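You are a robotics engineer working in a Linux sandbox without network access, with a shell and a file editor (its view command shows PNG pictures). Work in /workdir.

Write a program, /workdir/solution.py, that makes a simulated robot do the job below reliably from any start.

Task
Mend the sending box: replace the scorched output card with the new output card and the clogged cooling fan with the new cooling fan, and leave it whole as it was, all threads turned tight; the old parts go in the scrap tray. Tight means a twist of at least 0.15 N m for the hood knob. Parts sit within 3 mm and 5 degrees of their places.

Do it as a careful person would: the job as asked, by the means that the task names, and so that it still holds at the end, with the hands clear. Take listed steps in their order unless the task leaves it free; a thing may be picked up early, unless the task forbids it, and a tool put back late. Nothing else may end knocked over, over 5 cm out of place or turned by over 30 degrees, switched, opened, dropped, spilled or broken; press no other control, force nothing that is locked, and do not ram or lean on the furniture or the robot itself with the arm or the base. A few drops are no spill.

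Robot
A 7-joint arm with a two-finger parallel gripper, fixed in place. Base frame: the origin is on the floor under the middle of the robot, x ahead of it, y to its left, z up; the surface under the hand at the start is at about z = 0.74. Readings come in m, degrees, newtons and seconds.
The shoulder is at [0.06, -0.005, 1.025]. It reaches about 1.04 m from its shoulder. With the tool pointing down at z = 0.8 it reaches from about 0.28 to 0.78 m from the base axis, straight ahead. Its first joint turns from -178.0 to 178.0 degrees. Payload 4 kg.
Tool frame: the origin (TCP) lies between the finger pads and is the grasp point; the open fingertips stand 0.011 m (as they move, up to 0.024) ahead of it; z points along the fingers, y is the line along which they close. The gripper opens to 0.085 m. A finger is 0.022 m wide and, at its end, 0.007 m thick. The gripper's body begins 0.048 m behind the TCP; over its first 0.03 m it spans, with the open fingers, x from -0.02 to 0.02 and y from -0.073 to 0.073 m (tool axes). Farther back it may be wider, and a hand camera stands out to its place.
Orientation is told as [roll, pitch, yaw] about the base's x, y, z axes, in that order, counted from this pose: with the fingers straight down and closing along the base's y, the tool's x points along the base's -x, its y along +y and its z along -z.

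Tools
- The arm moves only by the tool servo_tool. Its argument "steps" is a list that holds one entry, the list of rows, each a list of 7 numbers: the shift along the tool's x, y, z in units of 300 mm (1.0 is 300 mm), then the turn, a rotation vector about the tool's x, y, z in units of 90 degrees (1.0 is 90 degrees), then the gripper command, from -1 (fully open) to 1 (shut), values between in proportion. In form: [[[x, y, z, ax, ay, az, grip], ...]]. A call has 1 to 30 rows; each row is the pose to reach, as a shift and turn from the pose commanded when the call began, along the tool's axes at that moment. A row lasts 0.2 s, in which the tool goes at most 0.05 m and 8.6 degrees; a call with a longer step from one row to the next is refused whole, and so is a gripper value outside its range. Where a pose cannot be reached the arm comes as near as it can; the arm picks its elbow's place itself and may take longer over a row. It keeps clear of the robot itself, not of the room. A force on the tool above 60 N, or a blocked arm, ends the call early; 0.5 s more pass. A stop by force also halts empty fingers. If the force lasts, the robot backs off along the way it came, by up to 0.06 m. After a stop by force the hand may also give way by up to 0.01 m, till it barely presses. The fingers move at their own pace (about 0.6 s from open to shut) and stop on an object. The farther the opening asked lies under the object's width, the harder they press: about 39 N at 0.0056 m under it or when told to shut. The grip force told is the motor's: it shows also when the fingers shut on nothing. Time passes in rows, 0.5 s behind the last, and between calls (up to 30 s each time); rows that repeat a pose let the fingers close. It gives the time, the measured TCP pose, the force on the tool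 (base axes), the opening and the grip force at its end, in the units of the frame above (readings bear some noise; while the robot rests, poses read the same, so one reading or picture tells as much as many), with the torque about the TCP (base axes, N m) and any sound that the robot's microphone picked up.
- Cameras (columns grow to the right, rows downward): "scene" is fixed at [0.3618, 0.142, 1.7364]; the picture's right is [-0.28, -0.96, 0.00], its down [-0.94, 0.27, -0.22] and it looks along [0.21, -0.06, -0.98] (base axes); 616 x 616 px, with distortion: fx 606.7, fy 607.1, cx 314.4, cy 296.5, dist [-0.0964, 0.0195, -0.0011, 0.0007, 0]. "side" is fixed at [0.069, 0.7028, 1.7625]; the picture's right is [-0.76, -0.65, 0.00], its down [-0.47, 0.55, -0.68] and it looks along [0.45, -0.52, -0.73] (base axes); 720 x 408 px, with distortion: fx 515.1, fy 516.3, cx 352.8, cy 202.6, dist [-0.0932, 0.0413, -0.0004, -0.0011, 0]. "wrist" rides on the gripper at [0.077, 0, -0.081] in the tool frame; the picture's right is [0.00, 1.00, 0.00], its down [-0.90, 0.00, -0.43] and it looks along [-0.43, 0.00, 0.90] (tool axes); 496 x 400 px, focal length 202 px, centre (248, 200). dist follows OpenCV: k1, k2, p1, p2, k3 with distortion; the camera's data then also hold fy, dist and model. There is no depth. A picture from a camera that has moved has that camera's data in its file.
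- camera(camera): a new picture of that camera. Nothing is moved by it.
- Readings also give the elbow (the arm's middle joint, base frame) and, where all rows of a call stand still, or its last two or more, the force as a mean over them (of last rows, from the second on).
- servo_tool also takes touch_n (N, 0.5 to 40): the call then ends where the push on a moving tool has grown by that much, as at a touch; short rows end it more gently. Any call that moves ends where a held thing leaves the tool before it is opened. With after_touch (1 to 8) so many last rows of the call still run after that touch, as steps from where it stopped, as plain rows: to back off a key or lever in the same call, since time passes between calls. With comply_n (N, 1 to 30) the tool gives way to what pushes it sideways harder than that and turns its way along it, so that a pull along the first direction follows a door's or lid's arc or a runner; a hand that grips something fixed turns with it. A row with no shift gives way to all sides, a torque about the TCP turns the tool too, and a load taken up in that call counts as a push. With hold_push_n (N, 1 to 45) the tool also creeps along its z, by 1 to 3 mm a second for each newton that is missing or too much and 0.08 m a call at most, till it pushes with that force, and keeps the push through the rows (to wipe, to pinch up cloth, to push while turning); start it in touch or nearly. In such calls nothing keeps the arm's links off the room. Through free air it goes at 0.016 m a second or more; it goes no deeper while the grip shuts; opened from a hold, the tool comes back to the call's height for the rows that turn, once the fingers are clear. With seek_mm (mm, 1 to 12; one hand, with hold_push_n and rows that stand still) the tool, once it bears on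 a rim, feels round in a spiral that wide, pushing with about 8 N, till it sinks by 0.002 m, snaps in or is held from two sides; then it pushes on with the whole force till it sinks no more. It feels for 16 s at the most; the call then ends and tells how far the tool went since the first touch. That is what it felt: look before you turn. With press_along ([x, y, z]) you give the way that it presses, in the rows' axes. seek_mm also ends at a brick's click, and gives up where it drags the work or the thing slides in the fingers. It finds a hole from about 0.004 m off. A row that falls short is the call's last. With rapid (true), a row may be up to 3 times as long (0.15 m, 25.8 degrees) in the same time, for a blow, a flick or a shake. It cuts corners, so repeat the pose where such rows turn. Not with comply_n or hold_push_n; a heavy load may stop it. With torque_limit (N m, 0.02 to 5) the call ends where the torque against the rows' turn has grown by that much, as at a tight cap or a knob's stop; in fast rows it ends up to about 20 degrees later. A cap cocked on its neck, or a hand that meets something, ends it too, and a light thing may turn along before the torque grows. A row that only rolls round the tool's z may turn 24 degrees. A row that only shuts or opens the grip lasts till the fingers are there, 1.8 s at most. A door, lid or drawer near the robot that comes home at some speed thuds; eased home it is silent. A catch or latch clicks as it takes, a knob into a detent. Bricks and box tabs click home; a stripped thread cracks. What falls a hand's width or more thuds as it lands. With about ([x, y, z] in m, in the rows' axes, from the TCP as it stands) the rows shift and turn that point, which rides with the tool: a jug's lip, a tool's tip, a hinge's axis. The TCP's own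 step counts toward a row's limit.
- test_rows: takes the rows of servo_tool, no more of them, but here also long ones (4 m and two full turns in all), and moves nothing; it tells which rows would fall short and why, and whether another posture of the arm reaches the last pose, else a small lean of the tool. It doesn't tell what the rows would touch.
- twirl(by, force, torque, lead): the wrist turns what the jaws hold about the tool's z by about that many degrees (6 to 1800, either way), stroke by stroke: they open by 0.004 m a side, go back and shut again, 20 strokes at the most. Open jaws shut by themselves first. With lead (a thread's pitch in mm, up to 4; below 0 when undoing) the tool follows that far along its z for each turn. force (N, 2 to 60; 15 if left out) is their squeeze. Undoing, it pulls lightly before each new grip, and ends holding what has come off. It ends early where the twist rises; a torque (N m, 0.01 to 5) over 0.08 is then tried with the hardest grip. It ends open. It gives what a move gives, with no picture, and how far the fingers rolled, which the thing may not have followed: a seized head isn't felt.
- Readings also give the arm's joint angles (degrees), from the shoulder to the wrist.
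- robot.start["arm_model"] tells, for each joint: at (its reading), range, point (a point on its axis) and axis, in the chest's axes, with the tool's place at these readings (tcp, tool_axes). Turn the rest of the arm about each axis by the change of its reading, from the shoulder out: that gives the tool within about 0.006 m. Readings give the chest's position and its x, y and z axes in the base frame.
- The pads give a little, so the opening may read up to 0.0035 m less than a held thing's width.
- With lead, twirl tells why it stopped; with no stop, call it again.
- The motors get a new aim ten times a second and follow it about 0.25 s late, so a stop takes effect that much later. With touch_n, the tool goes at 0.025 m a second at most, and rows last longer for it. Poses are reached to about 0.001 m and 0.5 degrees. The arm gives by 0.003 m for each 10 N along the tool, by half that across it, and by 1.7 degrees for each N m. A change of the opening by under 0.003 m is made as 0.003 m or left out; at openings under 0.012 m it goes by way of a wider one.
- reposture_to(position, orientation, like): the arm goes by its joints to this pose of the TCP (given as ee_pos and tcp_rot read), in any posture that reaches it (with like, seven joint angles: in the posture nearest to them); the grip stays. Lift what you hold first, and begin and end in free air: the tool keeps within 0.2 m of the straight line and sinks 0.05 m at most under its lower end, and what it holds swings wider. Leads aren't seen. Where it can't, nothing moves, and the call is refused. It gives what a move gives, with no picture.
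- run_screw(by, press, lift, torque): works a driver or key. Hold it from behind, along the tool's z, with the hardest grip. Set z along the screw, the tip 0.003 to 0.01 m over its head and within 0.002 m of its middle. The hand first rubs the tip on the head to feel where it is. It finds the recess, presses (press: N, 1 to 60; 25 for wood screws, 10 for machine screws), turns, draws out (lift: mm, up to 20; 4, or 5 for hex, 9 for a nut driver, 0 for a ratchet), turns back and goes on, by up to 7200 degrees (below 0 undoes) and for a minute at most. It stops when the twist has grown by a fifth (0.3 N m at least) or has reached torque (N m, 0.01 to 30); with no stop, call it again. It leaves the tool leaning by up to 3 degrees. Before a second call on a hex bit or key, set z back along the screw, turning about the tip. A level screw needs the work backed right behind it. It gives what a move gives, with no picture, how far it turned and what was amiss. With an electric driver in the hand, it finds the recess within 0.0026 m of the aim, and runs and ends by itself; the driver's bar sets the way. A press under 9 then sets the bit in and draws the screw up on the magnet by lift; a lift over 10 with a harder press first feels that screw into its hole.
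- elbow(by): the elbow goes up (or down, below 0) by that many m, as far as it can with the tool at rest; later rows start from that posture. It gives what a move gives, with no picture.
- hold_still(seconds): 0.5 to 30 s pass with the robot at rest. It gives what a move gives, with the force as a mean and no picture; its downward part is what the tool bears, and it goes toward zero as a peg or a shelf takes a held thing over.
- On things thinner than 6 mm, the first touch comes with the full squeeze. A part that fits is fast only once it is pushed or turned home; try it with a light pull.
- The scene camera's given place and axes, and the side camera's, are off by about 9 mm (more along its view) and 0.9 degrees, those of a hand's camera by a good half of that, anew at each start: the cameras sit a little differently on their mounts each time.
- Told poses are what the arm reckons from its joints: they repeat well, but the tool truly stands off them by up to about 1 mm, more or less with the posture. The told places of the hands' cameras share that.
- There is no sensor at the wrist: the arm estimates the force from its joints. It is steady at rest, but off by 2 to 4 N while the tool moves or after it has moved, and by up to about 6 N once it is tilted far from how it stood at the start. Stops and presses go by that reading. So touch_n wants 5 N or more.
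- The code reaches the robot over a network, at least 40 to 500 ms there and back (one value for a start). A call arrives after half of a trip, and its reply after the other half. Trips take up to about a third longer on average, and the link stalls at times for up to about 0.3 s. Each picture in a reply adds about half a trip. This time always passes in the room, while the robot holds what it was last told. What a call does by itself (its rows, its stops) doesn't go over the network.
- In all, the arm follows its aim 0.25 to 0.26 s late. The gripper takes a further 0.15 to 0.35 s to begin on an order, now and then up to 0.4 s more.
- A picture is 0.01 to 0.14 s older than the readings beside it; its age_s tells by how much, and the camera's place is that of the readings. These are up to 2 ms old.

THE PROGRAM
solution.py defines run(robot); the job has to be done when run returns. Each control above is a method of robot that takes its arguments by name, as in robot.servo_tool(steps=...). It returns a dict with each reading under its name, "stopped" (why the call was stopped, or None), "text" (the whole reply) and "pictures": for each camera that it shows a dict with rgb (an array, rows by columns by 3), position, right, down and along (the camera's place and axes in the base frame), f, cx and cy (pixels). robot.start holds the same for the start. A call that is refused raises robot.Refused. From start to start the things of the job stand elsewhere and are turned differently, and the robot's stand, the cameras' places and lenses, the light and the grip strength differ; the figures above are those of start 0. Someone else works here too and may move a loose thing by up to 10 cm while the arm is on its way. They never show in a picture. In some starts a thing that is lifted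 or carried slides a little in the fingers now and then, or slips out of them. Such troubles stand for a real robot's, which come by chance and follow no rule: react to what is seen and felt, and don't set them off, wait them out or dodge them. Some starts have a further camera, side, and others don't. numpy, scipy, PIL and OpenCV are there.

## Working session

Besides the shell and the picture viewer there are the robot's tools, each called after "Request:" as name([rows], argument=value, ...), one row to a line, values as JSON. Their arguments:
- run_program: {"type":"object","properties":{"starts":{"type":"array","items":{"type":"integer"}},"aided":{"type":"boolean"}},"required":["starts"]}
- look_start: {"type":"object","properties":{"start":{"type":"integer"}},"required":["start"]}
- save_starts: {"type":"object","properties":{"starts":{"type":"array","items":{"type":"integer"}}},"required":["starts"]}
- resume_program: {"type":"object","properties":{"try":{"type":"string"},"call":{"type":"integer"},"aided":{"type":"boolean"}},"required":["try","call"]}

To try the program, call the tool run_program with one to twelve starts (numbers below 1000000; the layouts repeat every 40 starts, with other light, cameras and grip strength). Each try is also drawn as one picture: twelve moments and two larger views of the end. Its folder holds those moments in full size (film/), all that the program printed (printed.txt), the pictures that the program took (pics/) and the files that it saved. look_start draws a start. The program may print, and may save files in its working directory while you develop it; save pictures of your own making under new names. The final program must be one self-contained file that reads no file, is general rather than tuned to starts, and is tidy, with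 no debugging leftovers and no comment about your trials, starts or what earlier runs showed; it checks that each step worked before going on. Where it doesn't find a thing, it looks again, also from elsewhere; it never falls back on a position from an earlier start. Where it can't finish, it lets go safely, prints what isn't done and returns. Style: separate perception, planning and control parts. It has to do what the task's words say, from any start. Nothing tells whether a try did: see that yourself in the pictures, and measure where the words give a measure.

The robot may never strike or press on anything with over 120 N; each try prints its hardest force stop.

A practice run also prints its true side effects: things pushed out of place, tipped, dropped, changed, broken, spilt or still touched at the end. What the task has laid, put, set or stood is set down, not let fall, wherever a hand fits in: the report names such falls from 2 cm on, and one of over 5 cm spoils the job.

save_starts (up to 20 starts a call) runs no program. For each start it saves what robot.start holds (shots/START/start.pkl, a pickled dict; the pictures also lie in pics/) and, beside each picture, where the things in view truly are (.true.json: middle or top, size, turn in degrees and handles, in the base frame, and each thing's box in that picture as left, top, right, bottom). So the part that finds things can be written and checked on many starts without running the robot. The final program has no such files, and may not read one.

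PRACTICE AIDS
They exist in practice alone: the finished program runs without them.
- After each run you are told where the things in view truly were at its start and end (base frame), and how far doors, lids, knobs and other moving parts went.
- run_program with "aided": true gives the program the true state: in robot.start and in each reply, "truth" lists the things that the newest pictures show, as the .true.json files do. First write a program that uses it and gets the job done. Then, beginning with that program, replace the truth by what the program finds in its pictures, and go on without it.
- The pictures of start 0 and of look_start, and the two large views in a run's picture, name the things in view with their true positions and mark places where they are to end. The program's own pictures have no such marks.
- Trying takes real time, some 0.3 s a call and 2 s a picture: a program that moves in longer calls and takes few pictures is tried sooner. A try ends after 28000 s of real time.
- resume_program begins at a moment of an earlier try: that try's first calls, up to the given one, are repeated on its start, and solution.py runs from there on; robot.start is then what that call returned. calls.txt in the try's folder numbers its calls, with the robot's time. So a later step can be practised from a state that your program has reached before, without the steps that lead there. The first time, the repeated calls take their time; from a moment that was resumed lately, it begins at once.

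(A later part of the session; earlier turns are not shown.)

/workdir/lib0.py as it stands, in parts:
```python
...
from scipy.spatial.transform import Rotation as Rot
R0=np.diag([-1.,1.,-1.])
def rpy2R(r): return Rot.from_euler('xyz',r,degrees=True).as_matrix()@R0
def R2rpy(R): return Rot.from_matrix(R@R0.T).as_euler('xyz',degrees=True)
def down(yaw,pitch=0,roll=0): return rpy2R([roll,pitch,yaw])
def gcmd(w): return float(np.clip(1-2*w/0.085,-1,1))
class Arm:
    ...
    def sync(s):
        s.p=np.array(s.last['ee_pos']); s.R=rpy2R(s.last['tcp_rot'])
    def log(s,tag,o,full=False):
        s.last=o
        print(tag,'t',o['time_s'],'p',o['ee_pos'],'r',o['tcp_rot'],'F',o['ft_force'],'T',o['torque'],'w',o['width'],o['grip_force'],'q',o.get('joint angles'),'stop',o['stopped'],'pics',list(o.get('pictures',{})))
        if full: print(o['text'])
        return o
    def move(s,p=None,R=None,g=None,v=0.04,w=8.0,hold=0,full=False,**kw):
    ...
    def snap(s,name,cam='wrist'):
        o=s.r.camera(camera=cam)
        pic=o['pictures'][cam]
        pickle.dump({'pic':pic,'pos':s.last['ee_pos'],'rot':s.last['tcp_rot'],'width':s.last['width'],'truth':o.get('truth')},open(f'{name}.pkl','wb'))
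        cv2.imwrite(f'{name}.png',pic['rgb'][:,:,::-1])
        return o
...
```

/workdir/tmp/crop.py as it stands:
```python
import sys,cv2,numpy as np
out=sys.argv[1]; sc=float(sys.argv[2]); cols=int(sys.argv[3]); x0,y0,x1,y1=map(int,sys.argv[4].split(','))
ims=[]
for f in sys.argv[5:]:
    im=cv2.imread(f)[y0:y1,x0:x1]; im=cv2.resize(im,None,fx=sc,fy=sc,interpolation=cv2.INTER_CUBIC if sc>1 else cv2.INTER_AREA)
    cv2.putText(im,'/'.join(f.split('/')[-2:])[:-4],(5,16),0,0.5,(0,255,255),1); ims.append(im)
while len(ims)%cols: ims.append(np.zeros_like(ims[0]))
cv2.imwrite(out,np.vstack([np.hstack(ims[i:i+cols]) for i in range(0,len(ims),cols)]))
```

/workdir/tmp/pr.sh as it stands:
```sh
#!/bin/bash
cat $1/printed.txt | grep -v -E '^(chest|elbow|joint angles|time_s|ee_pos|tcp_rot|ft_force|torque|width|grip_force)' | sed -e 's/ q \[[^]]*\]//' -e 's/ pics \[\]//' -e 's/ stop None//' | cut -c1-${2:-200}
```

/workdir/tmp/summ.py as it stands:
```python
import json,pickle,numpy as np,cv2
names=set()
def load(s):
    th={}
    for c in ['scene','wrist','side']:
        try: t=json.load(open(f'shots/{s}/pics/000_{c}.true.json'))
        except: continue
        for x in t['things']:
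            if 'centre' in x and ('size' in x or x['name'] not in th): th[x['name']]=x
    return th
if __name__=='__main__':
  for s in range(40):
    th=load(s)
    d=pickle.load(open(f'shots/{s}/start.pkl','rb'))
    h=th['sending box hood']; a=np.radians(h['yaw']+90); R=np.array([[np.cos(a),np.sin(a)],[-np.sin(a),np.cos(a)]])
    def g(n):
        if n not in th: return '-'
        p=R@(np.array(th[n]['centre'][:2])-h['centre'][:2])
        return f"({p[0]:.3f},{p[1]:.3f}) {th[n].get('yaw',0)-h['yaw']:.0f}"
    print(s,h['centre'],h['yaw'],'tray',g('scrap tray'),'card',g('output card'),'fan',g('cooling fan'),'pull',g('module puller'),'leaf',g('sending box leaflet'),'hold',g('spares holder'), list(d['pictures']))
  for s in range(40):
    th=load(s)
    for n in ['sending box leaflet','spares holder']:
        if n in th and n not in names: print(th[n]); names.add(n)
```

View /workdir/tmp/a.png

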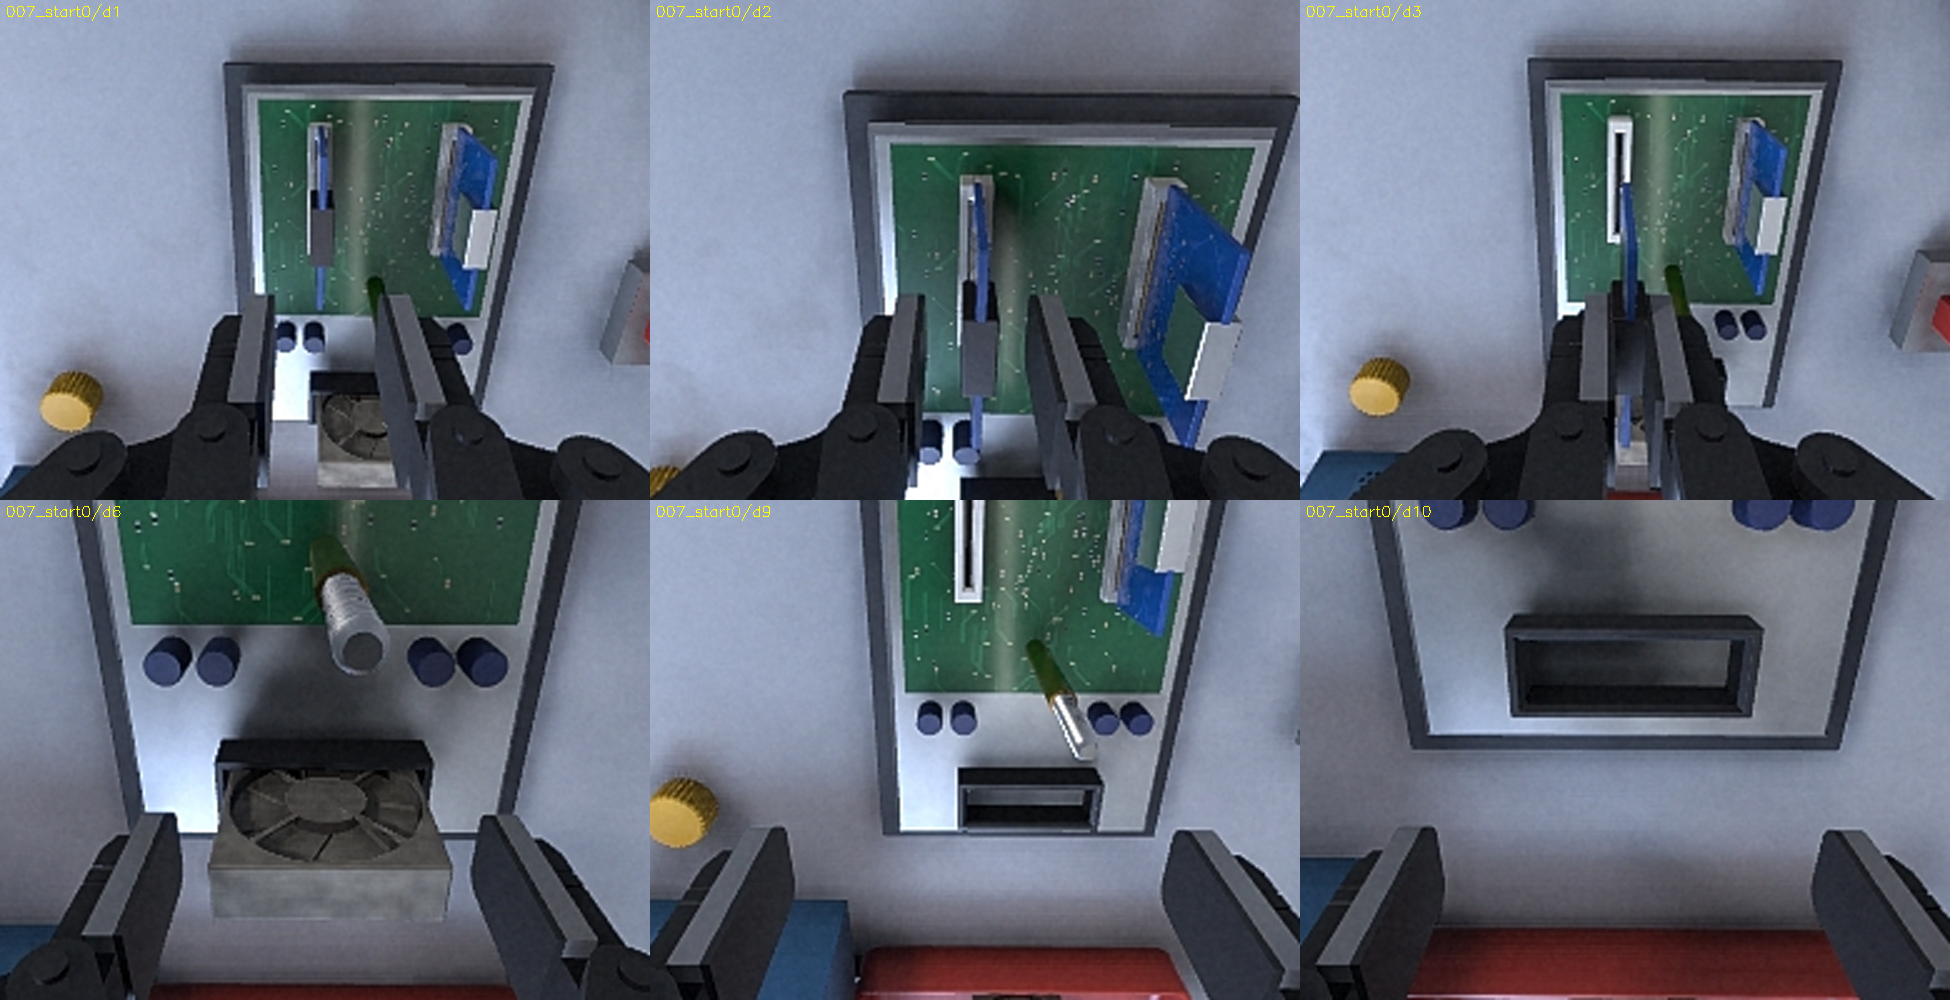

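```bash
cd /workdir; tail -2 runs/007_start0/calls.txt
python3 - <<'E'
s=open('lib0.py').read()
s=s.replace("R0=np.diag","""import builtins
_f=open('log.txt','a')
def print(*a): builtins.print(*a,file=_f,flush=True)
R0=np.diag""",1)
s=s.replace("""        print(tag,'t',o['time_s'],'p',o['ee_pos'],'r',o['tcp_rot'],'F',o['ft_force'],'T',o['torque'],'w',o['width'],o['grip_force'],'q',o.get('joint angles'),'stop',o['stopped'],'pics',list(o.get('pictures',{})))
        if full: print(o['text'])""","""        extra=[l for l in o['text'].split('\\n') if not l.startswith(('chest','elbow','joint','time_s','ee_pos','tcp_rot','ft_force','torque','width','grip_force','mean force'))]
        print(tag,o['time_s'],'p',o['ee_pos'],'r',o['tcp_rot'],'F',o['ft_force'],'T',o['torque'],'w',o['width'],o['grip_force'],'q7',o.get('joint angles')[6],' | '.join(extra)[:220])""")
s+='''
def show(o,*names):
    for x in o['truth']:
        if any(n in x['name'] for n in names): print('   ',x['name'],x.get('centre'),x.get('yaw'),x.get('tilt'),x.get('foot_top_z'))
def Rz(a): return Rot.from_euler('z',a,degrees=True).as_matrix()
'''
open('lib0.py','w').write(s)
E
cat > solution.py <<'E'
import sys; sys.path.insert(0,'/workdir')
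from lib0 import *
def run(robot):
    a=Arm(robot)
    a.move([0.625,-0.07,0.92])
    c=np.array([0.758,0.144,0.789])
    R=Rz(34)@down(0,pitch=-15)
    o=robot.reposture_to(position=[0.72,0.13,0.92],orientation=[float(x) for x in R2rpy(R)]); a.log('repo',o); a.sync()
    z=R[:,2]; tip=c-[0,0,0.015]; p=tip-z*0.021
    a.move(p-z*0.05,R,g=gcmd(0.075)); a.snap('e1')
    a.move(p,v=0.01,touch_n=8); a.snap('e2')
    a.move(g=gcmd(0.054),hold=2); show(a.snap('e3'),'card','holder')
    d=Rz(34)@np.array([-0.04,0,0])
    a.move(p+d,v=0.004,touch_n=10); show(a.snap('e4'),'card','holder')
    a.move(g=gcmd(0.075),hold=2)
    a.move(a.p+[0,0,0.06]); o=a.snap('e5'); show(o,'card','holder')
    t=[x for x in o['truth'] if x['name']=='output card' and x['centre'][2]<0.77][0]
    c=np.array(t['centre'])
    a.move([c[0],c[1],0.85],down(t['yaw']+180),g=gcmd(0.025)); a.snap('e6')
    a.move([c[0],c[1],0.799],v=0.01,touch_n=8); a.snap('e7')
    a.move(g=1,hold=2)
    a.move([c[0],c[1],0.83],v=0.004); 
    a.move([c[0],c[1],0.88]); show(a.snap('e8'),'card','holder')
    a.move([0.599,0.076,0.88],down(90)); 
    a.move([0.599,0.076,0.83]); show(a.snap('e9'),'card')
    a.move([0.599,0.076,0.80],v=0.001,touch_n=6); show(a.snap('e10'),'card')
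    for k in range(8):
        a.move(a.p-[0,0,0.0015],v=0.0005,hold=2)
        if a.last['ft_force'][2]>25: break
    show(a.snap('e11'),'card')
E
```

```text
81 289.5 s camera
82 291.4 s servo_tool
```

Request:
resume_program(try="007_start0", call=82, aided=true)

```text
start 0: the program ran to its end; ended at 348 s after 35 calls; force stops 0; side effects: sender card is still touched; picture: runs/008_start0/film.png
truly, at the start (base frame, m): cooling fan middle [0.554, 0.281, 0.765], turned 44.0 degrees; sending box hood middle [0.625, 0.03, 0.787], turned -90.0 degrees; output card middle [0.758, 0.144, 0.766], turned -56.0 degrees; hood knob middle [0.625, 0.03, 0.835], turned -90.0 degrees; scrap tray top [0.63, -0.205, 0.744], turned -90.0 degrees; scrap tray middle [0.63, -0.205, 0.755], turned -90.0 degrees; sending box middle [0.625, 0.03, 0.788], turned -90.0 degrees
truly, at the end (base frame, m): cooling fan middle [0.554, 0.281, 0.765], turned 44.0 degrees; sending box hood middle [0.48, -0.2, 0.78], turned -90.0 degrees; output card middle [0.651, 0.076, 0.779], turned -90.0 degrees; output card middle [0.599, 0.076, 0.779], turned -90.0 degrees; hood knob middle [0.47, -0.05, 0.748], turned -90.0 degrees; scorched output card middle [0.656, -0.218, 0.747], turned 6.0 degrees; clogged cooling fan middle [0.631, -0.18, 0.769], turned -90.0 degrees; scrap tray top [0.63, -0.205, 0.744], turned -90.0 degrees; sending box middle [0.625, 0.03, 0.788], turned -90.0 degrees; spares holder middle [0.726, 0.122, 0.751], turned -55.0 degrees; module puller middle [0.76, 0.01, 0.772], turned 180.0 degrees; scrap tray middle [0.63, -0.205, 0.755], turned -90.0 degrees; sending box leaflet middle [0.942, 0.049, 0.873], turned -95.0 degrees
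```

```bash
cd /workdir; cat runs/008_start0/log.txt
```

```text
move 290.9 p [0.625, -0.0704, 0.9197] r [0.4, 0.1, -90.0] F [-0.2, -1.4, -0.1] T [0.18, -0.11, -0.13] w 0.0851 0.1 q7 86.7 
repo 302.7 p [0.7204, 0.1305, 0.9198] r [0.1, -14.8, 34.0] F [-0.3, -1.4, 0.4] T [0.25, -0.13, -0.05] w 0.0851 0.1 q7 -133.4 
move 304.6 p [0.743, 0.1335, 0.8432] r [0.0, -15.0, 34.0] F [-0.1, -1.9, 0.9] T [0.28, -0.2, -0.13] w 0.0752 0.1 q7 -131.3 
move 307.4 p [0.7532, 0.1403, 0.795] r [0.0, -15.0, 34.1] F [0.1, -1.0, 0.7] T [0.21, 0.0, 0.18] w 0.0752 0.1 q7 -130.9 
move 309.4 p [0.7531, 0.1407, 0.795] r [0.0, -15.1, 34.1] F [-0.1, -1.0, 0.9] T [0.26, -0.15, -0.02] w 0.0559 18.9 q7 -130.9 
    output card [0.651, 0.076, 0.779] -90.0 0 [0.756, 0.801]
    output card [0.758, 0.144, 0.766] -55.0 1 [0.744, 0.789]
    scorched output card [0.656, -0.218, 0.747] 6.0 84 [0.741, 0.754]
    spares holder [0.758, 0.144, 0.751] -55.0 0 [0.74, 0.762]
move 312.2 p [0.7201, 0.1185, 0.7951] r [0.0, -15.0, 34.0] F [-0.3, -2.0, 0.2] T [0.46, -0.23, 0.07] w 0.0559 18.3 q7 -125.2 
    output card [0.651, 0.076, 0.779] -90.0 0 [0.756, 0.801]
    output card [0.725, 0.122, 0.767] -55.0 3 [0.744, 0.789]
    scorched output card [0.656, -0.218, 0.747] 6.0 84 [0.741, 0.754]
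    spares holder [0.726, 0.122, 0.751] -55.0 0 [0.74, 0.762]
move 314.0 p [0.7201, 0.1186, 0.7951] r [0.0, -15.0, 34.0] F [-0.5, -2.0, 0.2] T [0.45, -0.23, 0.08] w 0.0752 0.1 q7 -125.2 
move 315.0 p [0.7197, 0.1182, 0.8548] r [-0.1, -15.1, 34.0] F [-0.9, -1.6, -1.0] T [0.19, -0.24, -0.11] w 0.0752 0.1 q7 -128.5 
    output card [0.651, 0.076, 0.779] -90.0 0 [0.756, 0.801]
    output card [0.725, 0.122, 0.766] -55.0 3 [0.744, 0.789]
    scorched output card [0.656, -0.218, 0.747] 6.0 84 [0.741, 0.754]
    spares holder [0.726, 0.122, 0.751] -55.0 0 [0.74, 0.762]
move 318.2 p [0.725, 0.1218, 0.85] r [-0.2, -0.1, 124.9] F [0.9, -2.1, 0.0] T [0.38, 0.02, 0.01] w 0.0251 0.0 q7 -58.1 
move 321.1 p [0.7246, 0.1213, 0.7987] r [-0.2, -0.1, 124.9] F [-0.2, -2.2, 0.8] T [0.42, -0.07, 0.02] w 0.0251 0.1 q7 -56.5 
move 322.9 p [0.7248, 0.1216, 0.7997] r [-0.2, -0.1, 124.9] F [-0.7, -2.3, 0.6] T [0.3, -0.16, -0.13] w 0.008 38.6 q7 -56.5 
move 325.8 p [0.7245, 0.1216, 0.8305] r [-0.2, -0.1, 124.9] F [-0.5, -1.5, 0.4] T [0.18, -0.17, -0.19] w 0.008 38.5 q7 -57.0 
move 327.6 p [0.7248, 0.1214, 0.8812] r [-0.2, -0.1, 124.9] F [0.6, -0.8, 0.3] T [0.23, -0.02, -0.05] w 0.008 38.7 q7 -58.0 
    output card [0.651, 0.076, 0.779] -90.0 0 [0.756, 0.801]
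    output card [0.725, 0.122, 0.848] -55.0 1 [0.826, 0.871]
    scorched output card [0.656, -0.218, 0.747] 6.0 84 [0.741, 0.754]
    spares holder [0.726, 0.122, 0.751] -55.0 0 [0.74, 0.762]
move 329.5 p [0.5983, 0.0763, 0.8805] r [-0.1, 0.1, 90.1] F [0.4, -0.7, 0.6] T [0.22, 0.17, -0.13] w 0.008 39.1 q7 -81.2 
move 330.5 p [0.5992, 0.0756, 0.8305] r [0.0, -0.1, 90.0] F [-0.4, -0.4, 1.2] T [0.06, -0.17, 0.03] w 0.008 39.2 q7 -79.5 
    output card [0.651, 0.076, 0.779] -90.0 0 [0.756, 0.801]
    output card [0.599, 0.076, 0.797] -90.0 0 [0.775, 0.82]
    scorched output card [0.656, -0.218, 0.747] 6.0 84 [0.741, 0.754]
move 335.0 p [0.5985, 0.0757, 0.8166] r [0.0, -0.1, 90.0] F [-0.5, -0.3, 0.9] T [-0.02, -0.29, 0.07] w 0.008 39.1 q7 -79.0 stopped in row 19: the force on the tool changed by as much as was asked; the commanded pose now lies on the row's line, as far along as the tool got
    output card [0.651, 0.076, 0.779] -90.0 0 [0.756, 0.801]
    output card [0.599, 0.076, 0.784] -90.0 0 [0.761, 0.806]
    scorched output card [0.656, -0.218, 0.747] 6.0 84 [0.741, 0.754]
move 336.8 p [0.5986, 0.0757, 0.8166] r [0.0, -0.1, 90.0] F [-1.1, -0.3, 3.5] T [-0.04, -0.25, 0.06] w 0.008 38.7 q7 -79.0 
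move 338.4 p [0.5986, 0.0756, 0.8166] r [0.0, -0.1, 90.0] F [-2.2, -0.4, 6.9] T [-0.03, -0.19, 0.06] w 0.008 38.4 q7 -79.0 
move 340.0 p [0.5987, 0.0756, 0.8165] r [0.0, -0.1, 90.0] F [-2.6, -0.5, 8.5] T [-0.03, -0.16, 0.06] w 0.008 39.2 q7 -79.0 
move 341.6 p [0.5988, 0.0755, 0.8155] r [0.0, -0.1, 90.0] F [-3.1, -0.2, 9.6] T [-0.02, -0.14, 0.03] w 0.008 39.2 q7 -79.0 
move 343.2 p [0.5989, 0.0755, 0.815] r [0.0, -0.1, 90.0] F [-3.3, -0.2, 10.9] T [-0.07, -0.15, 0.02] w 0.008 38.5 q7 -79.0 
move 344.9 p [0.5991, 0.0756, 0.8144] r [0.1, -0.2, 90.0] F [-3.9, -0.2, 12.3] T [-0.14, -0.19, 0.1] w 0.008 38.9 q7 -79.0 
move 346.5 p [0.5988, 0.0758, 0.8112] r [0.0, -0.1, 90.1] F [-3.3, -2.0, 10.2] T [0.16, -0.03, 0.1] w 0.008 38.7 q7 -78.9 heard: snap
move 348.1 p [0.599, 0.0757, 0.8112] r [0.1, -0.2, 90.1] F [-4.2, -0.4, 13.7] T [-0.22, 0.0, 0.17] w 0.008 38.7 q7 -78.8 
    output card [0.651, 0.076, 0.779] -90.0 0 [0.756, 0.801]
    output card [0.599, 0.076, 0.779] -90.0 1 [0.756, 0.801]
    scorched output card [0.656, -0.218, 0.747] 6.0 84 [0.741, 0.754]
```

```bash
cd /workdir; tail -2 runs/008_start0/calls.txt
cat > solution.py <<'E'
import sys; sys.path.insert(0,'/workdir')
from lib0 import *
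def run(robot):
    a=Arm(robot); a.g=1
    a.move(g=gcmd(0.025),hold=2)
    a.move(a.p+[0,0,0.07])
    c=np.array([0.554,0.281,0.79])
    a.move([c[0],c[1],0.86],down(44),g=gcmd(0.07)); a.snap('f1')
    a.move([c[0],c[1],0.790],v=0.01,touch_n=8); a.snap('f2')
    a.move(g=1,hold=2)
    a.move([c[0],c[1],0.90]); show(a.snap('f3'),'fan')
    a.move([0.625,-0.032,0.90],down(90)); 
    a.move([0.625,-0.032,0.83]); show(a.snap('f4'),'fan')
    a.move([0.625,-0.032,0.795],v=0.002,touch_n=6); show(a.snap('f5'),'fan')
    a.move(a.p-[0,0,0.005],v=0.001,hold=2); show(a.snap('f6'),'fan')
    a.move(a.p+[0,0,0.0005],g=gcmd(0.07),hold=2)
    a.move(a.p+[0,0,0.1]); show(a.snap('f7'),'fan')
    a.move([0.48,-0.2,0.90],down(90),g=gcmd(0.055));
    a.move([0.48,-0.2,0.834],v=0.01); a.move(g=1,hold=2)
    a.move([0.48,-0.2,0.94],v=0.02); 
    a.move([0.625+0.002,0.03,0.94]); show(a.snap('h1'),'hood'); a.snap('h1s','side')
    a.move([0.625+0.002,0.03,0.88],v=0.005,touch_n=6); show(a.snap('h2'),'hood')
    a.move([0.625+0.002,0.03,0.83],v=0.002,touch_n=6); show(a.snap('h3'),'hood')
    a.move(g=gcmd(0.055),hold=2)
    a.move(a.p+[0,0,0.05]); show(a.snap('h4'),'hood')
E
```

```text
116 348.1 s servo_tool
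117 348.2 s camera
```

Request:
resume_program(try="008_start0", call=117, aided=true)

```text
start 0: the program ran to its end; ended at 398 s after 33 calls; force stops 0; side effects: none; picture: runs/009_start0/film.png
truly, at the start (base frame, m): cooling fan middle [0.554, 0.281, 0.765], turned 44.0 degrees; sending box hood middle [0.625, 0.03, 0.787], turned -90.0 degrees; output card middle [0.758, 0.144, 0.766], turned -56.0 degrees; hood knob middle [0.625, 0.03, 0.835], turned -90.0 degrees; scrap tray top [0.63, -0.205, 0.744], turned -90.0 degrees; scrap tray middle [0.63, -0.205, 0.755], turned -90.0 degrees; sending box middle [0.625, 0.03, 0.788], turned -90.0 degrees
truly, at the end (base frame, m): sending box hood middle [0.625, 0.03, 0.787], turned -90.0 degrees; output card middle [0.651, 0.076, 0.779], turned -90.0 degrees; output card middle [0.599, 0.076, 0.779], turned -90.0 degrees; hood knob middle [0.47, -0.05, 0.748], turned -90.0 degrees; scorched output card middle [0.656, -0.218, 0.747], turned 6.0 degrees; clogged cooling fan middle [0.631, -0.18, 0.769], turned -90.0 degrees; scrap tray top [0.63, -0.205, 0.744], turned -90.0 degrees; sending box middle [0.625, 0.03, 0.788], turned -90.0 degrees; module puller middle [0.76, 0.01, 0.772], turned 180.0 degrees; spares holder middle [0.726, 0.122, 0.751], turned -55.0 degrees; scrap tray middle [0.63, -0.205, 0.755], turned -90.0 degrees; sending box leaflet middle [0.942, 0.049, 0.873], turned -95.0 degrees
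```

```bash
cd /workdir; cat runs/009_start0/log.txt | cut -c1-170; python3 tmp/crop.py tmp/a.png 2 3 128,110,388,310 runs/009_start0/{f3,f4,f7,h1,h2,h3}.png
```

```text
move 350.3 p [0.599, 0.0756, 0.8114] r [0.0, -0.2, 90.0] F [-1.1, -0.8, 1.0] T [0.21, -0.25, 0.03] w 0.0247 0.1 q7 -78.8 
move 352.1 p [0.599, 0.0759, 0.8737] r [-0.3, 0.0, 90.0] F [-0.7, -0.6, 0.8] T [0.15, -0.12, -0.1] w 0.0247 0.1 q7 -81.1 
move 353.9 p [0.5536, 0.2817, 0.8511] r [-0.5, -0.1, 44.1] F [-0.3, -1.8, 0.9] T [0.14, -0.26, -0.05] w 0.0699 0.0 q7 -143.0 
move 357.5 p [0.5539, 0.2814, 0.7811] r [-0.3, -0.1, 43.8] F [-0.4, -2.1, 2.4] T [0.31, -0.19, 0.05] w 0.0699 0.0 q7 -140.6 
move 359.8 p [0.5539, 0.2813, 0.781] r [-0.4, -0.1, 43.8] F [-0.2, -1.9, 2.6] T [0.3, -0.23, 0.04] w 0.0502 38.8 q7 -140.6 
move 361.0 p [0.5537, 0.2815, 0.8921] r [-0.4, -0.1, 43.8] F [-0.2, -0.2, 0.1] T [0.02, -0.05, -0.16] w 0.0502 38.7 q7 -144.8 
    cooling fan [0.554, 0.281, 0.876] 44.0 0 [0.851, 0.901]
    clogged cooling fan [0.631, -0.18, 0.769] -90.0 0 [0.744, 0.794]
move 364.4 p [0.6244, -0.032, 0.8934] r [-0.6, 0.3, 90.0] F [-0.9, -1.4, 0.4] T [0.26, -0.23, -0.12] w 0.0502 38.9 q7 -71.3 
move 365.4 p [0.6252, -0.0318, 0.824] r [-0.3, 0.2, 90.0] F [-0.8, -1.3, 1.5] T [0.13, -0.24, -0.07] w 0.0502 38.9 q7 -69.4 
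    cooling fan [0.625, -0.032, 0.808] 90.0 0 [0.783, 0.833]
    clogged cooling fan [0.631, -0.18, 0.769] -90.0 0 [0.744, 0.794]
move 369.7 p [0.6253, -0.0317, 0.7961] r [-0.2, 0.2, 90.0] F [0.4, -1.5, 1.5] T [0.35, 0.03, 0.02] w 0.0502 38.0 q7 -68.6 stopped in row 18: the force on the tool changed
    cooling fan [0.625, -0.032, 0.78] 90.0 0 [0.755, 0.805]
    clogged cooling fan [0.631, -0.18, 0.769] -90.0 0 [0.744, 0.794]
move 372.1 p [0.6253, -0.0319, 0.796] r [-0.3, 0.1, 90.0] F [-1.6, -0.2, 7.7] T [0.12, 0.25, -0.08] w 0.0502 38.5 q7 -68.4 
    cooling fan [0.625, -0.032, 0.78] 90.0 0 [0.755, 0.805]
    clogged cooling fan [0.631, -0.18, 0.769] -90.0 0 [0.744, 0.794]
move 374.3 p [0.6253, -0.0319, 0.7913] r [-0.2, 0.2, 90.0] F [0.0, -0.7, 0.5] T [0.14, 0.04, 0.1] w 0.0707 0.1 q7 -68.5 
move 376.3 p [0.6249, -0.0322, 0.8898] r [-0.2, 0.2, 90.0] F [-0.6, -1.0, 0.3] T [0.29, -0.14, 0.07] w 0.0707 0.1 q7 -71.4 
    cooling fan [0.625, -0.032, 0.78] 90.0 0 [0.755, 0.805]
    clogged cooling fan [0.631, -0.18, 0.769] -90.0 0 [0.744, 0.794]
move 378.3 p [0.4787, -0.1999, 0.8983] r [-0.4, 0.0, 90.0] F [-0.6, 0.7, 0.2] T [0.04, -0.21, -0.11] w 0.0547 0.0 q7 -47.4 
move 380.3 p [0.4792, -0.2008, 0.8323] r [-0.2, 0.2, 90.0] F [1.0, -0.2, 1.4] T [0.05, 0.12, 0.01] w 0.0547 0.0 q7 -44.3 
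move 382.1 p [0.4795, -0.1998, 0.832] r [-0.2, 0.2, 89.9] F [-1.2, 1.9, 2.4] T [-0.32, -0.16, 0.01] w 0.03 38.8 q7 -44.4 
move 383.9 p [0.4795, -0.1998, 0.9381] r [-0.2, 0.2, 90.0] F [0.1, -1.1, -2.7] T [0.16, -0.12, -0.15] w 0.03 38.7 q7 -49.5 
move 386.7 p [0.6258, 0.0293, 0.9386] r [-0.2, -0.2, 89.9] F [-0.5, -0.9, -1.9] T [0.08, -0.11, -0.02] w 0.03 38.9 q7 -79.7 
    sending box hood [0.626, 0.03, 0.887] -90.0 0 [0.846, 0.927]
    hood knob [0.47, -0.05, 0.748] -90.0 0 [0.74, 0.757]
move 390.8 p [0.6265, 0.0303, 0.8805] r [-0.2, -0.2, 89.9] F [-0.8, -1.7, -1.5] T [0.36, -0.08, -0.01] w 0.03 39.0 q7 -77.5 
    sending box hood [0.627, 0.03, 0.829] -90.0 0 [0.788, 0.869]
    hood knob [0.47, -0.05, 0.748] -90.0 0 [0.74, 0.757]
move 394.0 p [0.626, 0.0302, 0.8623] r [-0.2, -0.2, 89.9] F [-0.9, -1.6, -2.2] T [0.37, -0.22, -0.01] w 0.03 38.2 q7 -76.9 stopped in row 12: the force on the tool change
    sending box hood [0.626, 0.03, 0.81] -90.0 0 [0.77, 0.851]
    hood knob [0.47, -0.05, 0.748] -90.0 0 [0.74, 0.757]
move 396.0 p [0.6262, 0.0301, 0.8626] r [-0.2, -0.2, 89.9] F [-0.6, -1.9, 0.4] T [0.41, -0.19, -0.05] w 0.0555 0.1 q7 -76.9 
move 397.8 p [0.6265, 0.0297, 0.9115] r [-0.2, -0.2, 89.9] F [0.1, -1.5, 0.8] T [0.2, -0.06, -0.03] w 0.0555 0.1 q7 -78.4 
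    sending box hood [0.625, 0.03, 0.787] -90.0 0 [0.747, 0.827]
    hood knob [0.47, -0.05, 0.748] -90.0 0 [0.74, 0.757]
```

View /workdir/tmp/a.png

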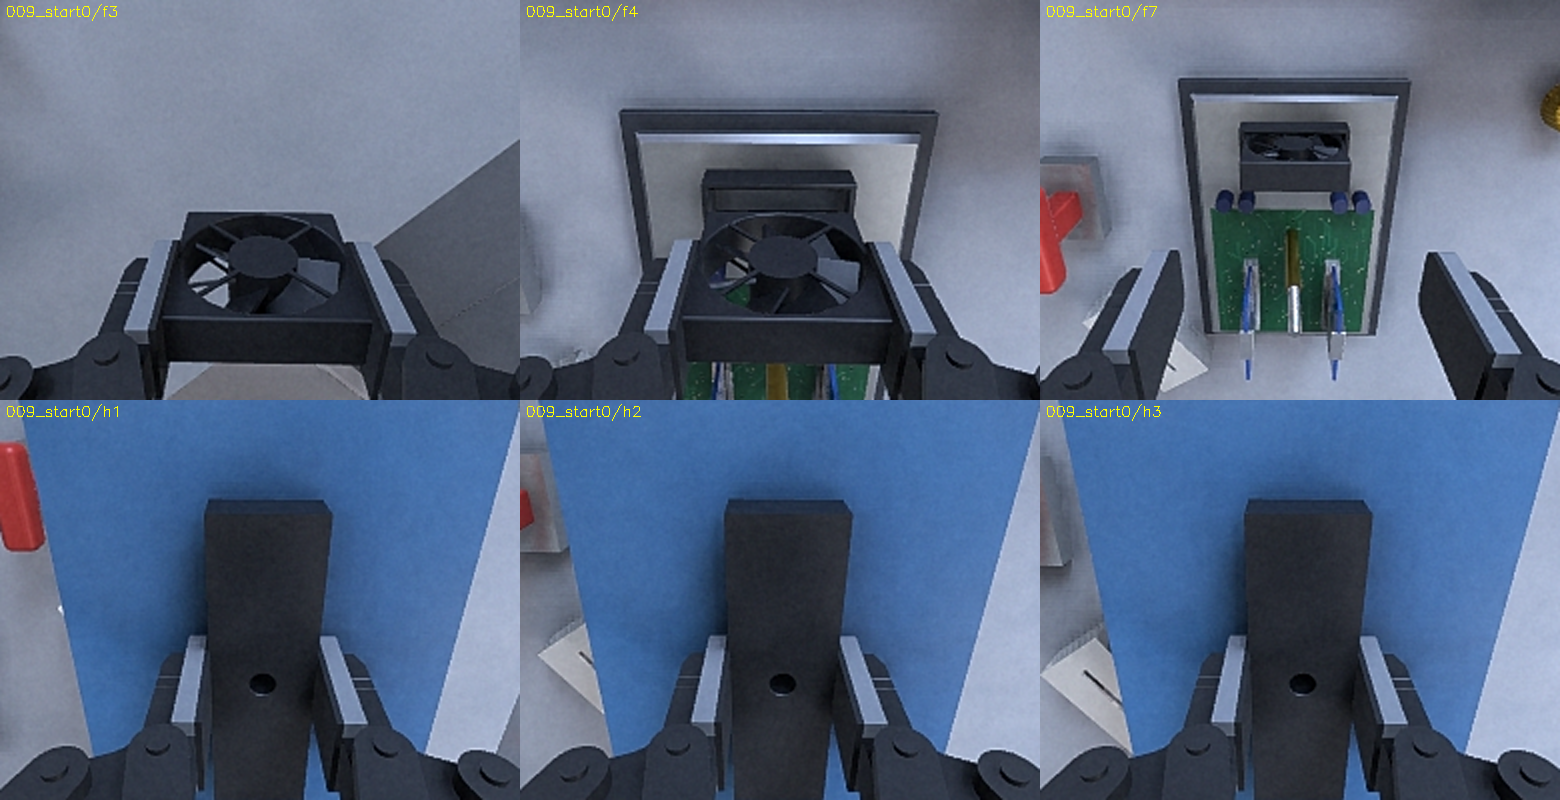

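```bash
cd /workdir; tail -2 runs/009_start0/calls.txt
cat > solution.py <<'E'
import sys; sys.path.insert(0,'/workdir')
from lib0 import *
def run(robot):
    a=Arm(robot)
    a.move([0.47,-0.05,0.90],g=gcmd(0.05))
    a.move([0.47,-0.05,0.80]); a.snap('n1')
    a.move([0.47,-0.05,0.7665],v=0.01); a.move(g=1,hold=2)
    a.move([0.47,-0.05,0.89]); show(a.snap('n2'),'knob')
    a.move([0.625,0.03,0.89]); 
    a.move([0.625,0.03,0.87],hold=2); show(a.snap('n3'),'knob')
    a.move([0.625,0.03,0.85],v=0.001,touch_n=5); show(a.snap('n4'),'knob')
    for i in range(5):
        o=robot.twirl(by=1800,lead=1.0,torque=0.22); a.log('twirl',o,True); a.sync()
        show(a.snap(f'n5_{i}'),'knob')
        if o['stopped']: break
E
```

```text
149 397.8 s servo_tool
150 397.9 s camera
```

Request:
resume_program(try="009_start0", call=150, aided=true)

```text
start 0: the program ran to its end; ended at 599 s after 18 calls; force stops 0; side effects: none; picture: runs/010_start0/film.png
truly, at the start (base frame, m): cooling fan middle [0.554, 0.281, 0.765], turned 44.0 degrees; sending box hood middle [0.625, 0.03, 0.787], turned -90.0 degrees; output card middle [0.758, 0.144, 0.766], turned -56.0 degrees; hood knob middle [0.625, 0.03, 0.835], turned -90.0 degrees; scrap tray top [0.63, -0.205, 0.744], turned -90.0 degrees; scrap tray middle [0.63, -0.205, 0.755], turned -90.0 degrees; sending box middle [0.625, 0.03, 0.788], turned -90.0 degrees
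truly, at the end (base frame, m): cooling fan middle [0.625, -0.032, 0.78], turned 90.0 degrees; sending box hood middle [0.625, 0.03, 0.787], turned -90.0 degrees; output card middle [0.651, 0.076, 0.779], turned -90.0 degrees; output card middle [0.599, 0.076, 0.779], turned -90.0 degrees; hood knob middle [0.625, 0.03, 0.835], turned -103.0 degrees; scorched output card middle [0.656, -0.218, 0.747], turned 6.0 degrees; clogged cooling fan middle [0.631, -0.18, 0.769], turned -90.0 degrees; scrap tray top [0.63, -0.205, 0.744], turned -90.0 degrees; sending box middle [0.625, 0.03, 0.788], turned -90.0 degrees; module puller middle [0.76, 0.01, 0.772], turned 180.0 degrees; spares holder middle [0.726, 0.122, 0.751], turned -55.0 degrees; scrap tray middle [0.63, -0.205, 0.755], turned -90.0 degrees; sending box leaflet middle [0.942, 0.049, 0.873], turned -95.0 degrees
```

```bash
cd /workdir; cat runs/010_start0/log.txt | cut -c1-370
```

```text
move 398.7 p [0.4697, -0.0495, 0.9] r [-0.3, -0.2, 89.9] F [-0.1, -1.4, -0.5] T [0.25, 0.05, 0.07] w 0.0505 0.1 q7 -66.4 
move 399.9 p [0.4701, -0.0499, 0.8001] r [-0.1, -0.2, 89.9] F [0.2, -0.7, 1.5] T [0.21, -0.1, 0.01] w 0.0505 0.0 q7 -59.5 
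move 401.6 p [0.47, -0.0505, 0.7667] r [-0.2, -0.2, 89.9] F [-0.3, -1.0, 0.3] T [0.23, 0.0, 0.18] w 0.0505 0.0 q7 -56.9 
move 403.4 p [0.4699, -0.0504, 0.7666] r [-0.2, -0.2, 89.9] F [-0.6, -0.8, 0.4] T [0.14, -0.05, 0.13] w 0.0281 38.8 q7 -56.9 
move 405.5 p [0.4697, -0.0499, 0.8892] r [-0.2, -0.2, 89.9] F [-0.8, -1.3, -0.6] T [0.26, -0.27, -0.13] w 0.0281 39.1 q7 -65.7 
    hood knob [0.47, -0.049, 0.871] -90.0 0 [0.862, 0.88]
move 408.1 p [0.625, 0.0305, 0.8896] r [-0.2, -0.2, 89.9] F [0.3, -0.5, 0.3] T [0.21, 0.0, 0.09] w 0.0281 38.2 q7 -78.0 
move 409.3 p [0.6245, 0.0295, 0.8697] r [-0.2, -0.2, 89.9] F [0.0, 0.0, 0.3] T [-0.03, -0.03, -0.01] w 0.0281 39.3 q7 -77.3 
    hood knob [0.625, 0.03, 0.852] -90.0 0 [0.843, 0.86]
move 412.5 p [0.6248, 0.0293, 0.8596] r [-0.1, -0.2, 89.9] F [0.0, -1.2, 0.5] T [0.15, 0.02, 0.12] w 0.0281 39.0 q7 -77.0 stopped in row 12: the force on the tool changed by as much as was asked; the commanded pose now lies on the row's line, as far along as the tool got
    hood knob [0.625, 0.03, 0.841] -90.0 0 [0.833, 0.85]
twirl 473.8 p [0.6249, 0.0302, 0.8571] r [-0.1, -0.2, -10.5] F [-0.4, -1.0, 1.1] T [0.23, -0.07, -0.06] w 0.0422 0.1 q7 -167.0 fingers rolled: 820.0 | strokes: 6
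    hood knob [0.625, 0.03, 0.839] 169.0 0 [0.831, 0.848]
twirl 546.1 p [0.6245, 0.03, 0.8544] r [0.7, 0.4, -10.4] F [0.8, -0.9, 0.3] T [0.24, 0.0, 0.09] w 0.0422 0.0 q7 -166.9 fingers rolled: 900.0 | strokes: 6
    hood knob [0.625, 0.03, 0.837] -9.0 0 [0.828, 0.845]
twirl 599.2 p [0.6254, 0.0295, 0.8529] r [-0.2, -0.8, 123.7] F [-0.4, -1.1, 0.0] T [0.23, -0.17, -0.02] w 0.0426 0.0 q7 -50.8 fingers rolled: 464.0 | strokes: 5 | stopped: the twist at the wrist rose to the torque asked for
    hood knob [0.625, 0.03, 0.835] -103.0 0 [0.827, 0.844]
```

```bash
cd /workdir; tail -2 runs/010_start0/calls.txt
cat > solution.py <<'E'
import sys; sys.path.insert(0,'/workdir')
from lib0 import *
def run(robot):
    a=Arm(robot)
    for tq in (0.15,0.22,0.3,0.4,0.5,0.7,0.9,1.2):
        o=robot.twirl(by=60,lead=1.0,torque=tq); a.log(f'twirl {tq}',o,True); a.sync()
        show(a.snap(f'n5_{tq}'),'knob')
E
```

```text
167 599.2 s twirl
168 599.3 s camera
```

Request:
resume_program(try="010_start0", call=168, aided=true)

```text
start 0: the program ran to its end; ended at 697 s after 16 calls; force stops 0; side effects: none; picture: runs/011_start0/film.png
truly, at the start (base frame, m): cooling fan middle [0.554, 0.281, 0.765], turned 44.0 degrees; sending box hood middle [0.625, 0.03, 0.787], turned -90.0 degrees; output card middle [0.758, 0.144, 0.766], turned -56.0 degrees; hood knob middle [0.625, 0.03, 0.835], turned -90.0 degrees; scrap tray top [0.63, -0.205, 0.744], turned -90.0 degrees; scrap tray middle [0.63, -0.205, 0.755], turned -90.0 degrees; sending box middle [0.625, 0.03, 0.788], turned -90.0 degrees
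truly, at the end (base frame, m): sending box hood middle [0.625, 0.03, 0.787], turned -90.0 degrees; hood knob middle [0.625, 0.03, 0.835], turned -118.0 degrees; scorched output card middle [0.656, -0.218, 0.747], turned 6.0 degrees; clogged cooling fan middle [0.631, -0.18, 0.769], turned -90.0 degrees; scrap tray top [0.63, -0.205, 0.744], turned -90.0 degrees; sending box middle [0.625, 0.03, 0.788], turned -90.0 degrees; module puller middle [0.76, 0.01, 0.772], turned 180.0 degrees; spares holder middle [0.726, 0.122, 0.751], turned -55.0 degrees; scrap tray middle [0.63, -0.205, 0.755], turned -90.0 degrees; sending box leaflet middle [0.942, 0.049, 0.873], turned -95.0 degrees
```

```bash
cd /workdir; cat runs/011_start0/log.txt | cut -c1-370
```

```text
twirl 0.15 611.6 p [0.6252, 0.0294, 0.8532] r [-0.1, -0.9, 118.5] F [0.0, -1.9, 0.5] T [0.35, -0.03, -0.14] w 0.041 0.1 q7 -55.2 fingers rolled: 1.0 | strokes: 2 | stopped: the twist at the wrist rose to the torque asked for
    hood knob [0.625, 0.03, 0.835] -107.0 0 [0.827, 0.844]
twirl 0.22 623.2 p [0.6252, 0.0294, 0.8532] r [-0.1, -0.9, 118.0] F [0.7, -1.5, 1.0] T [0.33, 0.01, -0.13] w 0.041 0.0 q7 -55.6 fingers rolled: 0.0 | strokes: 2 | stopped: the twist at the wrist rose to the torque asked for
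    hood knob [0.625, 0.03, 0.835] -108.0 0 [0.827, 0.844]
twirl 0.3 635.0 p [0.6251, 0.0294, 0.8532] r [0.0, -0.9, 114.1] F [0.6, -1.5, 0.9] T [0.2, -0.02, -0.01] w 0.041 0.0 q7 -58.9 fingers rolled: 1.0 | strokes: 2 | stopped: the twist at the wrist rose to the torque asked for
    hood knob [0.625, 0.03, 0.835] -112.0 0 [0.827, 0.844]
twirl 0.4 647.4 p [0.6252, 0.0294, 0.8533] r [0.1, -1.0, 110.0] F [-0.4, -1.0, 0.4] T [0.22, -0.14, -0.04] w 0.041 0.0 q7 -62.3 fingers rolled: 1.0 | strokes: 2 | stopped: the twist at the wrist rose to the torque asked for
    hood knob [0.625, 0.03, 0.835] -116.0 0 [0.827, 0.844]
twirl 0.5 659.2 p [0.625, 0.0296, 0.8535] r [0.0, -1.0, 105.9] F [-0.6, -1.5, 0.6] T [0.25, -0.22, -0.1] w 0.041 0.1 q7 -65.9 fingers rolled: 1.0 | strokes: 2 | stopped: the twist at the wrist rose to the torque asked for
    hood knob [0.625, 0.03, 0.835] -118.0 0 [0.827, 0.844]
twirl 0.7 667.1 p [0.6249, 0.0296, 0.8534] r [1.1, -0.5, 45.7] F [-0.2, -2.1, 0.5] T [0.48, -0.1, 0.14] w 0.041 0.0 q7 -117.6 fingers rolled: 60.0 | strokes: 1
    hood knob [0.625, 0.03, 0.835] -118.0 0 [0.827, 0.844]
twirl 0.9 682.1 p [0.6246, 0.0289, 0.8531] r [0.5, -0.3, 46.9] F [-1.0, -0.9, 0.6] T [0.22, -0.31, 0.03] w 0.041 0.0 q7 -116.8 fingers rolled: 60.0 | strokes: 2
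    hood knob [0.625, 0.03, 0.835] -118.0 0 [0.827, 0.844]
twirl 1.2 696.5 p [0.6245, 0.0291, 0.8534] r [0.3, -0.1, 48.6] F [-0.7, -0.7, 0.3] T [0.16, -0.21, 0.04] w 0.041 0.1 q7 -115.7 fingers rolled: 60.0 | strokes: 2
    hood knob [0.625, 0.03, 0.835] -118.0 0 [0.827, 0.844]
```

```bash
cd /workdir
python3 - <<'E'
import pickle,numpy as np,cv2,sys
sys.path.insert(0,'tmp')
from summ import load
for s in range(0,40,4):
    d=pickle.load(open(f'shots/{s}/start.pkl','rb')); w=d['pictures']['wrist']; m=d['arm_model']; P=np.array(m['point'])
    print(s,w['f'],w['cx'],w['cy'],w.get('dist'),w['rgb'].shape,d['chest position'],d['joint angles'],np.linalg.norm(P[3]-P[1]).round(4),np.linalg.norm(P[5]-P[3]).round(4),np.linalg.norm(np.array(m['tcp'])-P[5]).round(4))
print(set((pickle.load(open(f'shots/{s}/start.pkl','rb'))['pictures']['wrist']['rgb'].shape,str(pickle.load(open(f'shots/{s}/start.pkl','rb'))['pictures']['wrist'].get('dist'))) for s in range(40)))
ims=[]
for s in [0,1,2,3,4,5,6,7,8,9,10,11,12,13,17,22,28,30]:
    d=pickle.load(open(f'shots/{s}/start.pkl','rb')); c=d['pictures']['scene']; h=load(s)['sending box hood']
    a=np.radians(h['yaw']+90); R=np.array([[np.cos(a),-np.sin(a)],[np.sin(a),np.cos(a)]])
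    xs=np.arange(0.3,-0.35,-0.0035); ys=np.arange(0.55,-0.55,-0.0035)
    X,Y=np.meshgrid(xs,ys,indexing='ij'); W=np.stack([X,Y],-1)@R.T+h['centre'][:2]; W=np.dstack([W,np.full(X.shape,0.74)])
    Q=(W-c['position'])@np.array([c['right'],c['down'],c['along']]).T
    uv,_=cv2.projectPoints(Q.reshape(-1,3),np.zeros(3),np.zeros(3),np.array([[c['f'],0,c['cx']],[0,c['fy'],c['cy']],[0,0,1]]),c['dist'])
    uv=uv.reshape(*X.shape,2).astype(np.float32)
    im=cv2.remap(c['rgb'][:,:,::-1],uv[...,0],uv[...,1],cv2.INTER_LINEAR)
    r=int(0.52/0.0035); im[r,::3]=(0,255,255); cv2.putText(im,str(s),(3,15),0,0.5,(0,255,255),1)
    ims.append(im)
cv2.imwrite('tmp/a.png',np.vstack([np.hstack(ims[i:i+6]) for i in range(0,18,6)]))
E
```

```text
0 202.2 248.0 200.0 None (400, 496, 3) [-0.0001, -0.0002, 1.0247] [-2.3, 12.1, 18.4, 83.4, -3.8, 85.1, -159.3] 0.4208 0.3144 0.3095
4 202.2 248.0 200.0 None (400, 496, 3) [-0.0, 0.0001, 1.0246] [50.5, 32.5, 98.8, 84.6, -32.6, 99.2, -135.9] 0.4209 0.3144 0.3095
8 202.2 248.0 200.0 None (400, 496, 3) [0.0001, -0.0001, 1.0247] [-1.0, 12.0, 17.3, 81.7, -3.6, 86.9, -161.8] 0.4207 0.3145 0.3095
12 202.2 248.0 200.0 None (400, 496, 3) [-0.0001, 0.0001, 1.0248] [-8.7, 13.7, 32.6, 82.7, -7.4, 85.6, -138.6] 0.4208 0.3145 0.3095
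16 202.2 248.0 200.0 None (400, 496, 3) [-0.0002, 0.0, 1.0248] [-0.2, 13.1, 23.0, 89.2, -5.2, 78.8, -156.3] 0.4208 0.3144 0.3095
20 202.2 248.0 200.0 None (400, 496, 3) [0.0001, 0.0001, 1.0248] [15.3, 28.6, -26.0, 76.7, 12.4, 77.4, 138.8] 0.4208 0.3144 0.3095
24 202.2 248.0 200.0 None (400, 496, 3) [-0.0001, 0.0001, 1.0248] [54.0, 3.4, -0.2, 91.7, 0.0, 84.9, 125.9] 0.4207 0.3145 0.3095
28 202.2 248.0 200.0 None (400, 496, 3) [-0.0001, -0.0, 1.0248] [-31.6, 23.5, 11.6, 82.0, -4.7, 75.0, -136.5] 0.4207 0.3145 0.3095
32 202.2 248.0 200.0 None (400, 496, 3) [-0.0, 0.0, 1.0247] [-16.1, 27.2, 29.2, 76.4, -13.1, 79.6, -135.0] 0.4208 0.3144 0.3095
36 202.2 248.0 200.0 None (400, 496, 3) [-0.0, -0.0001, 1.0248] [-46.5, 41.6, -94.2, 86.8, 41.7, 95.2, 135.5] 0.4208 0.3145 0.3095
{((400, 496, 3), 'None')}
```

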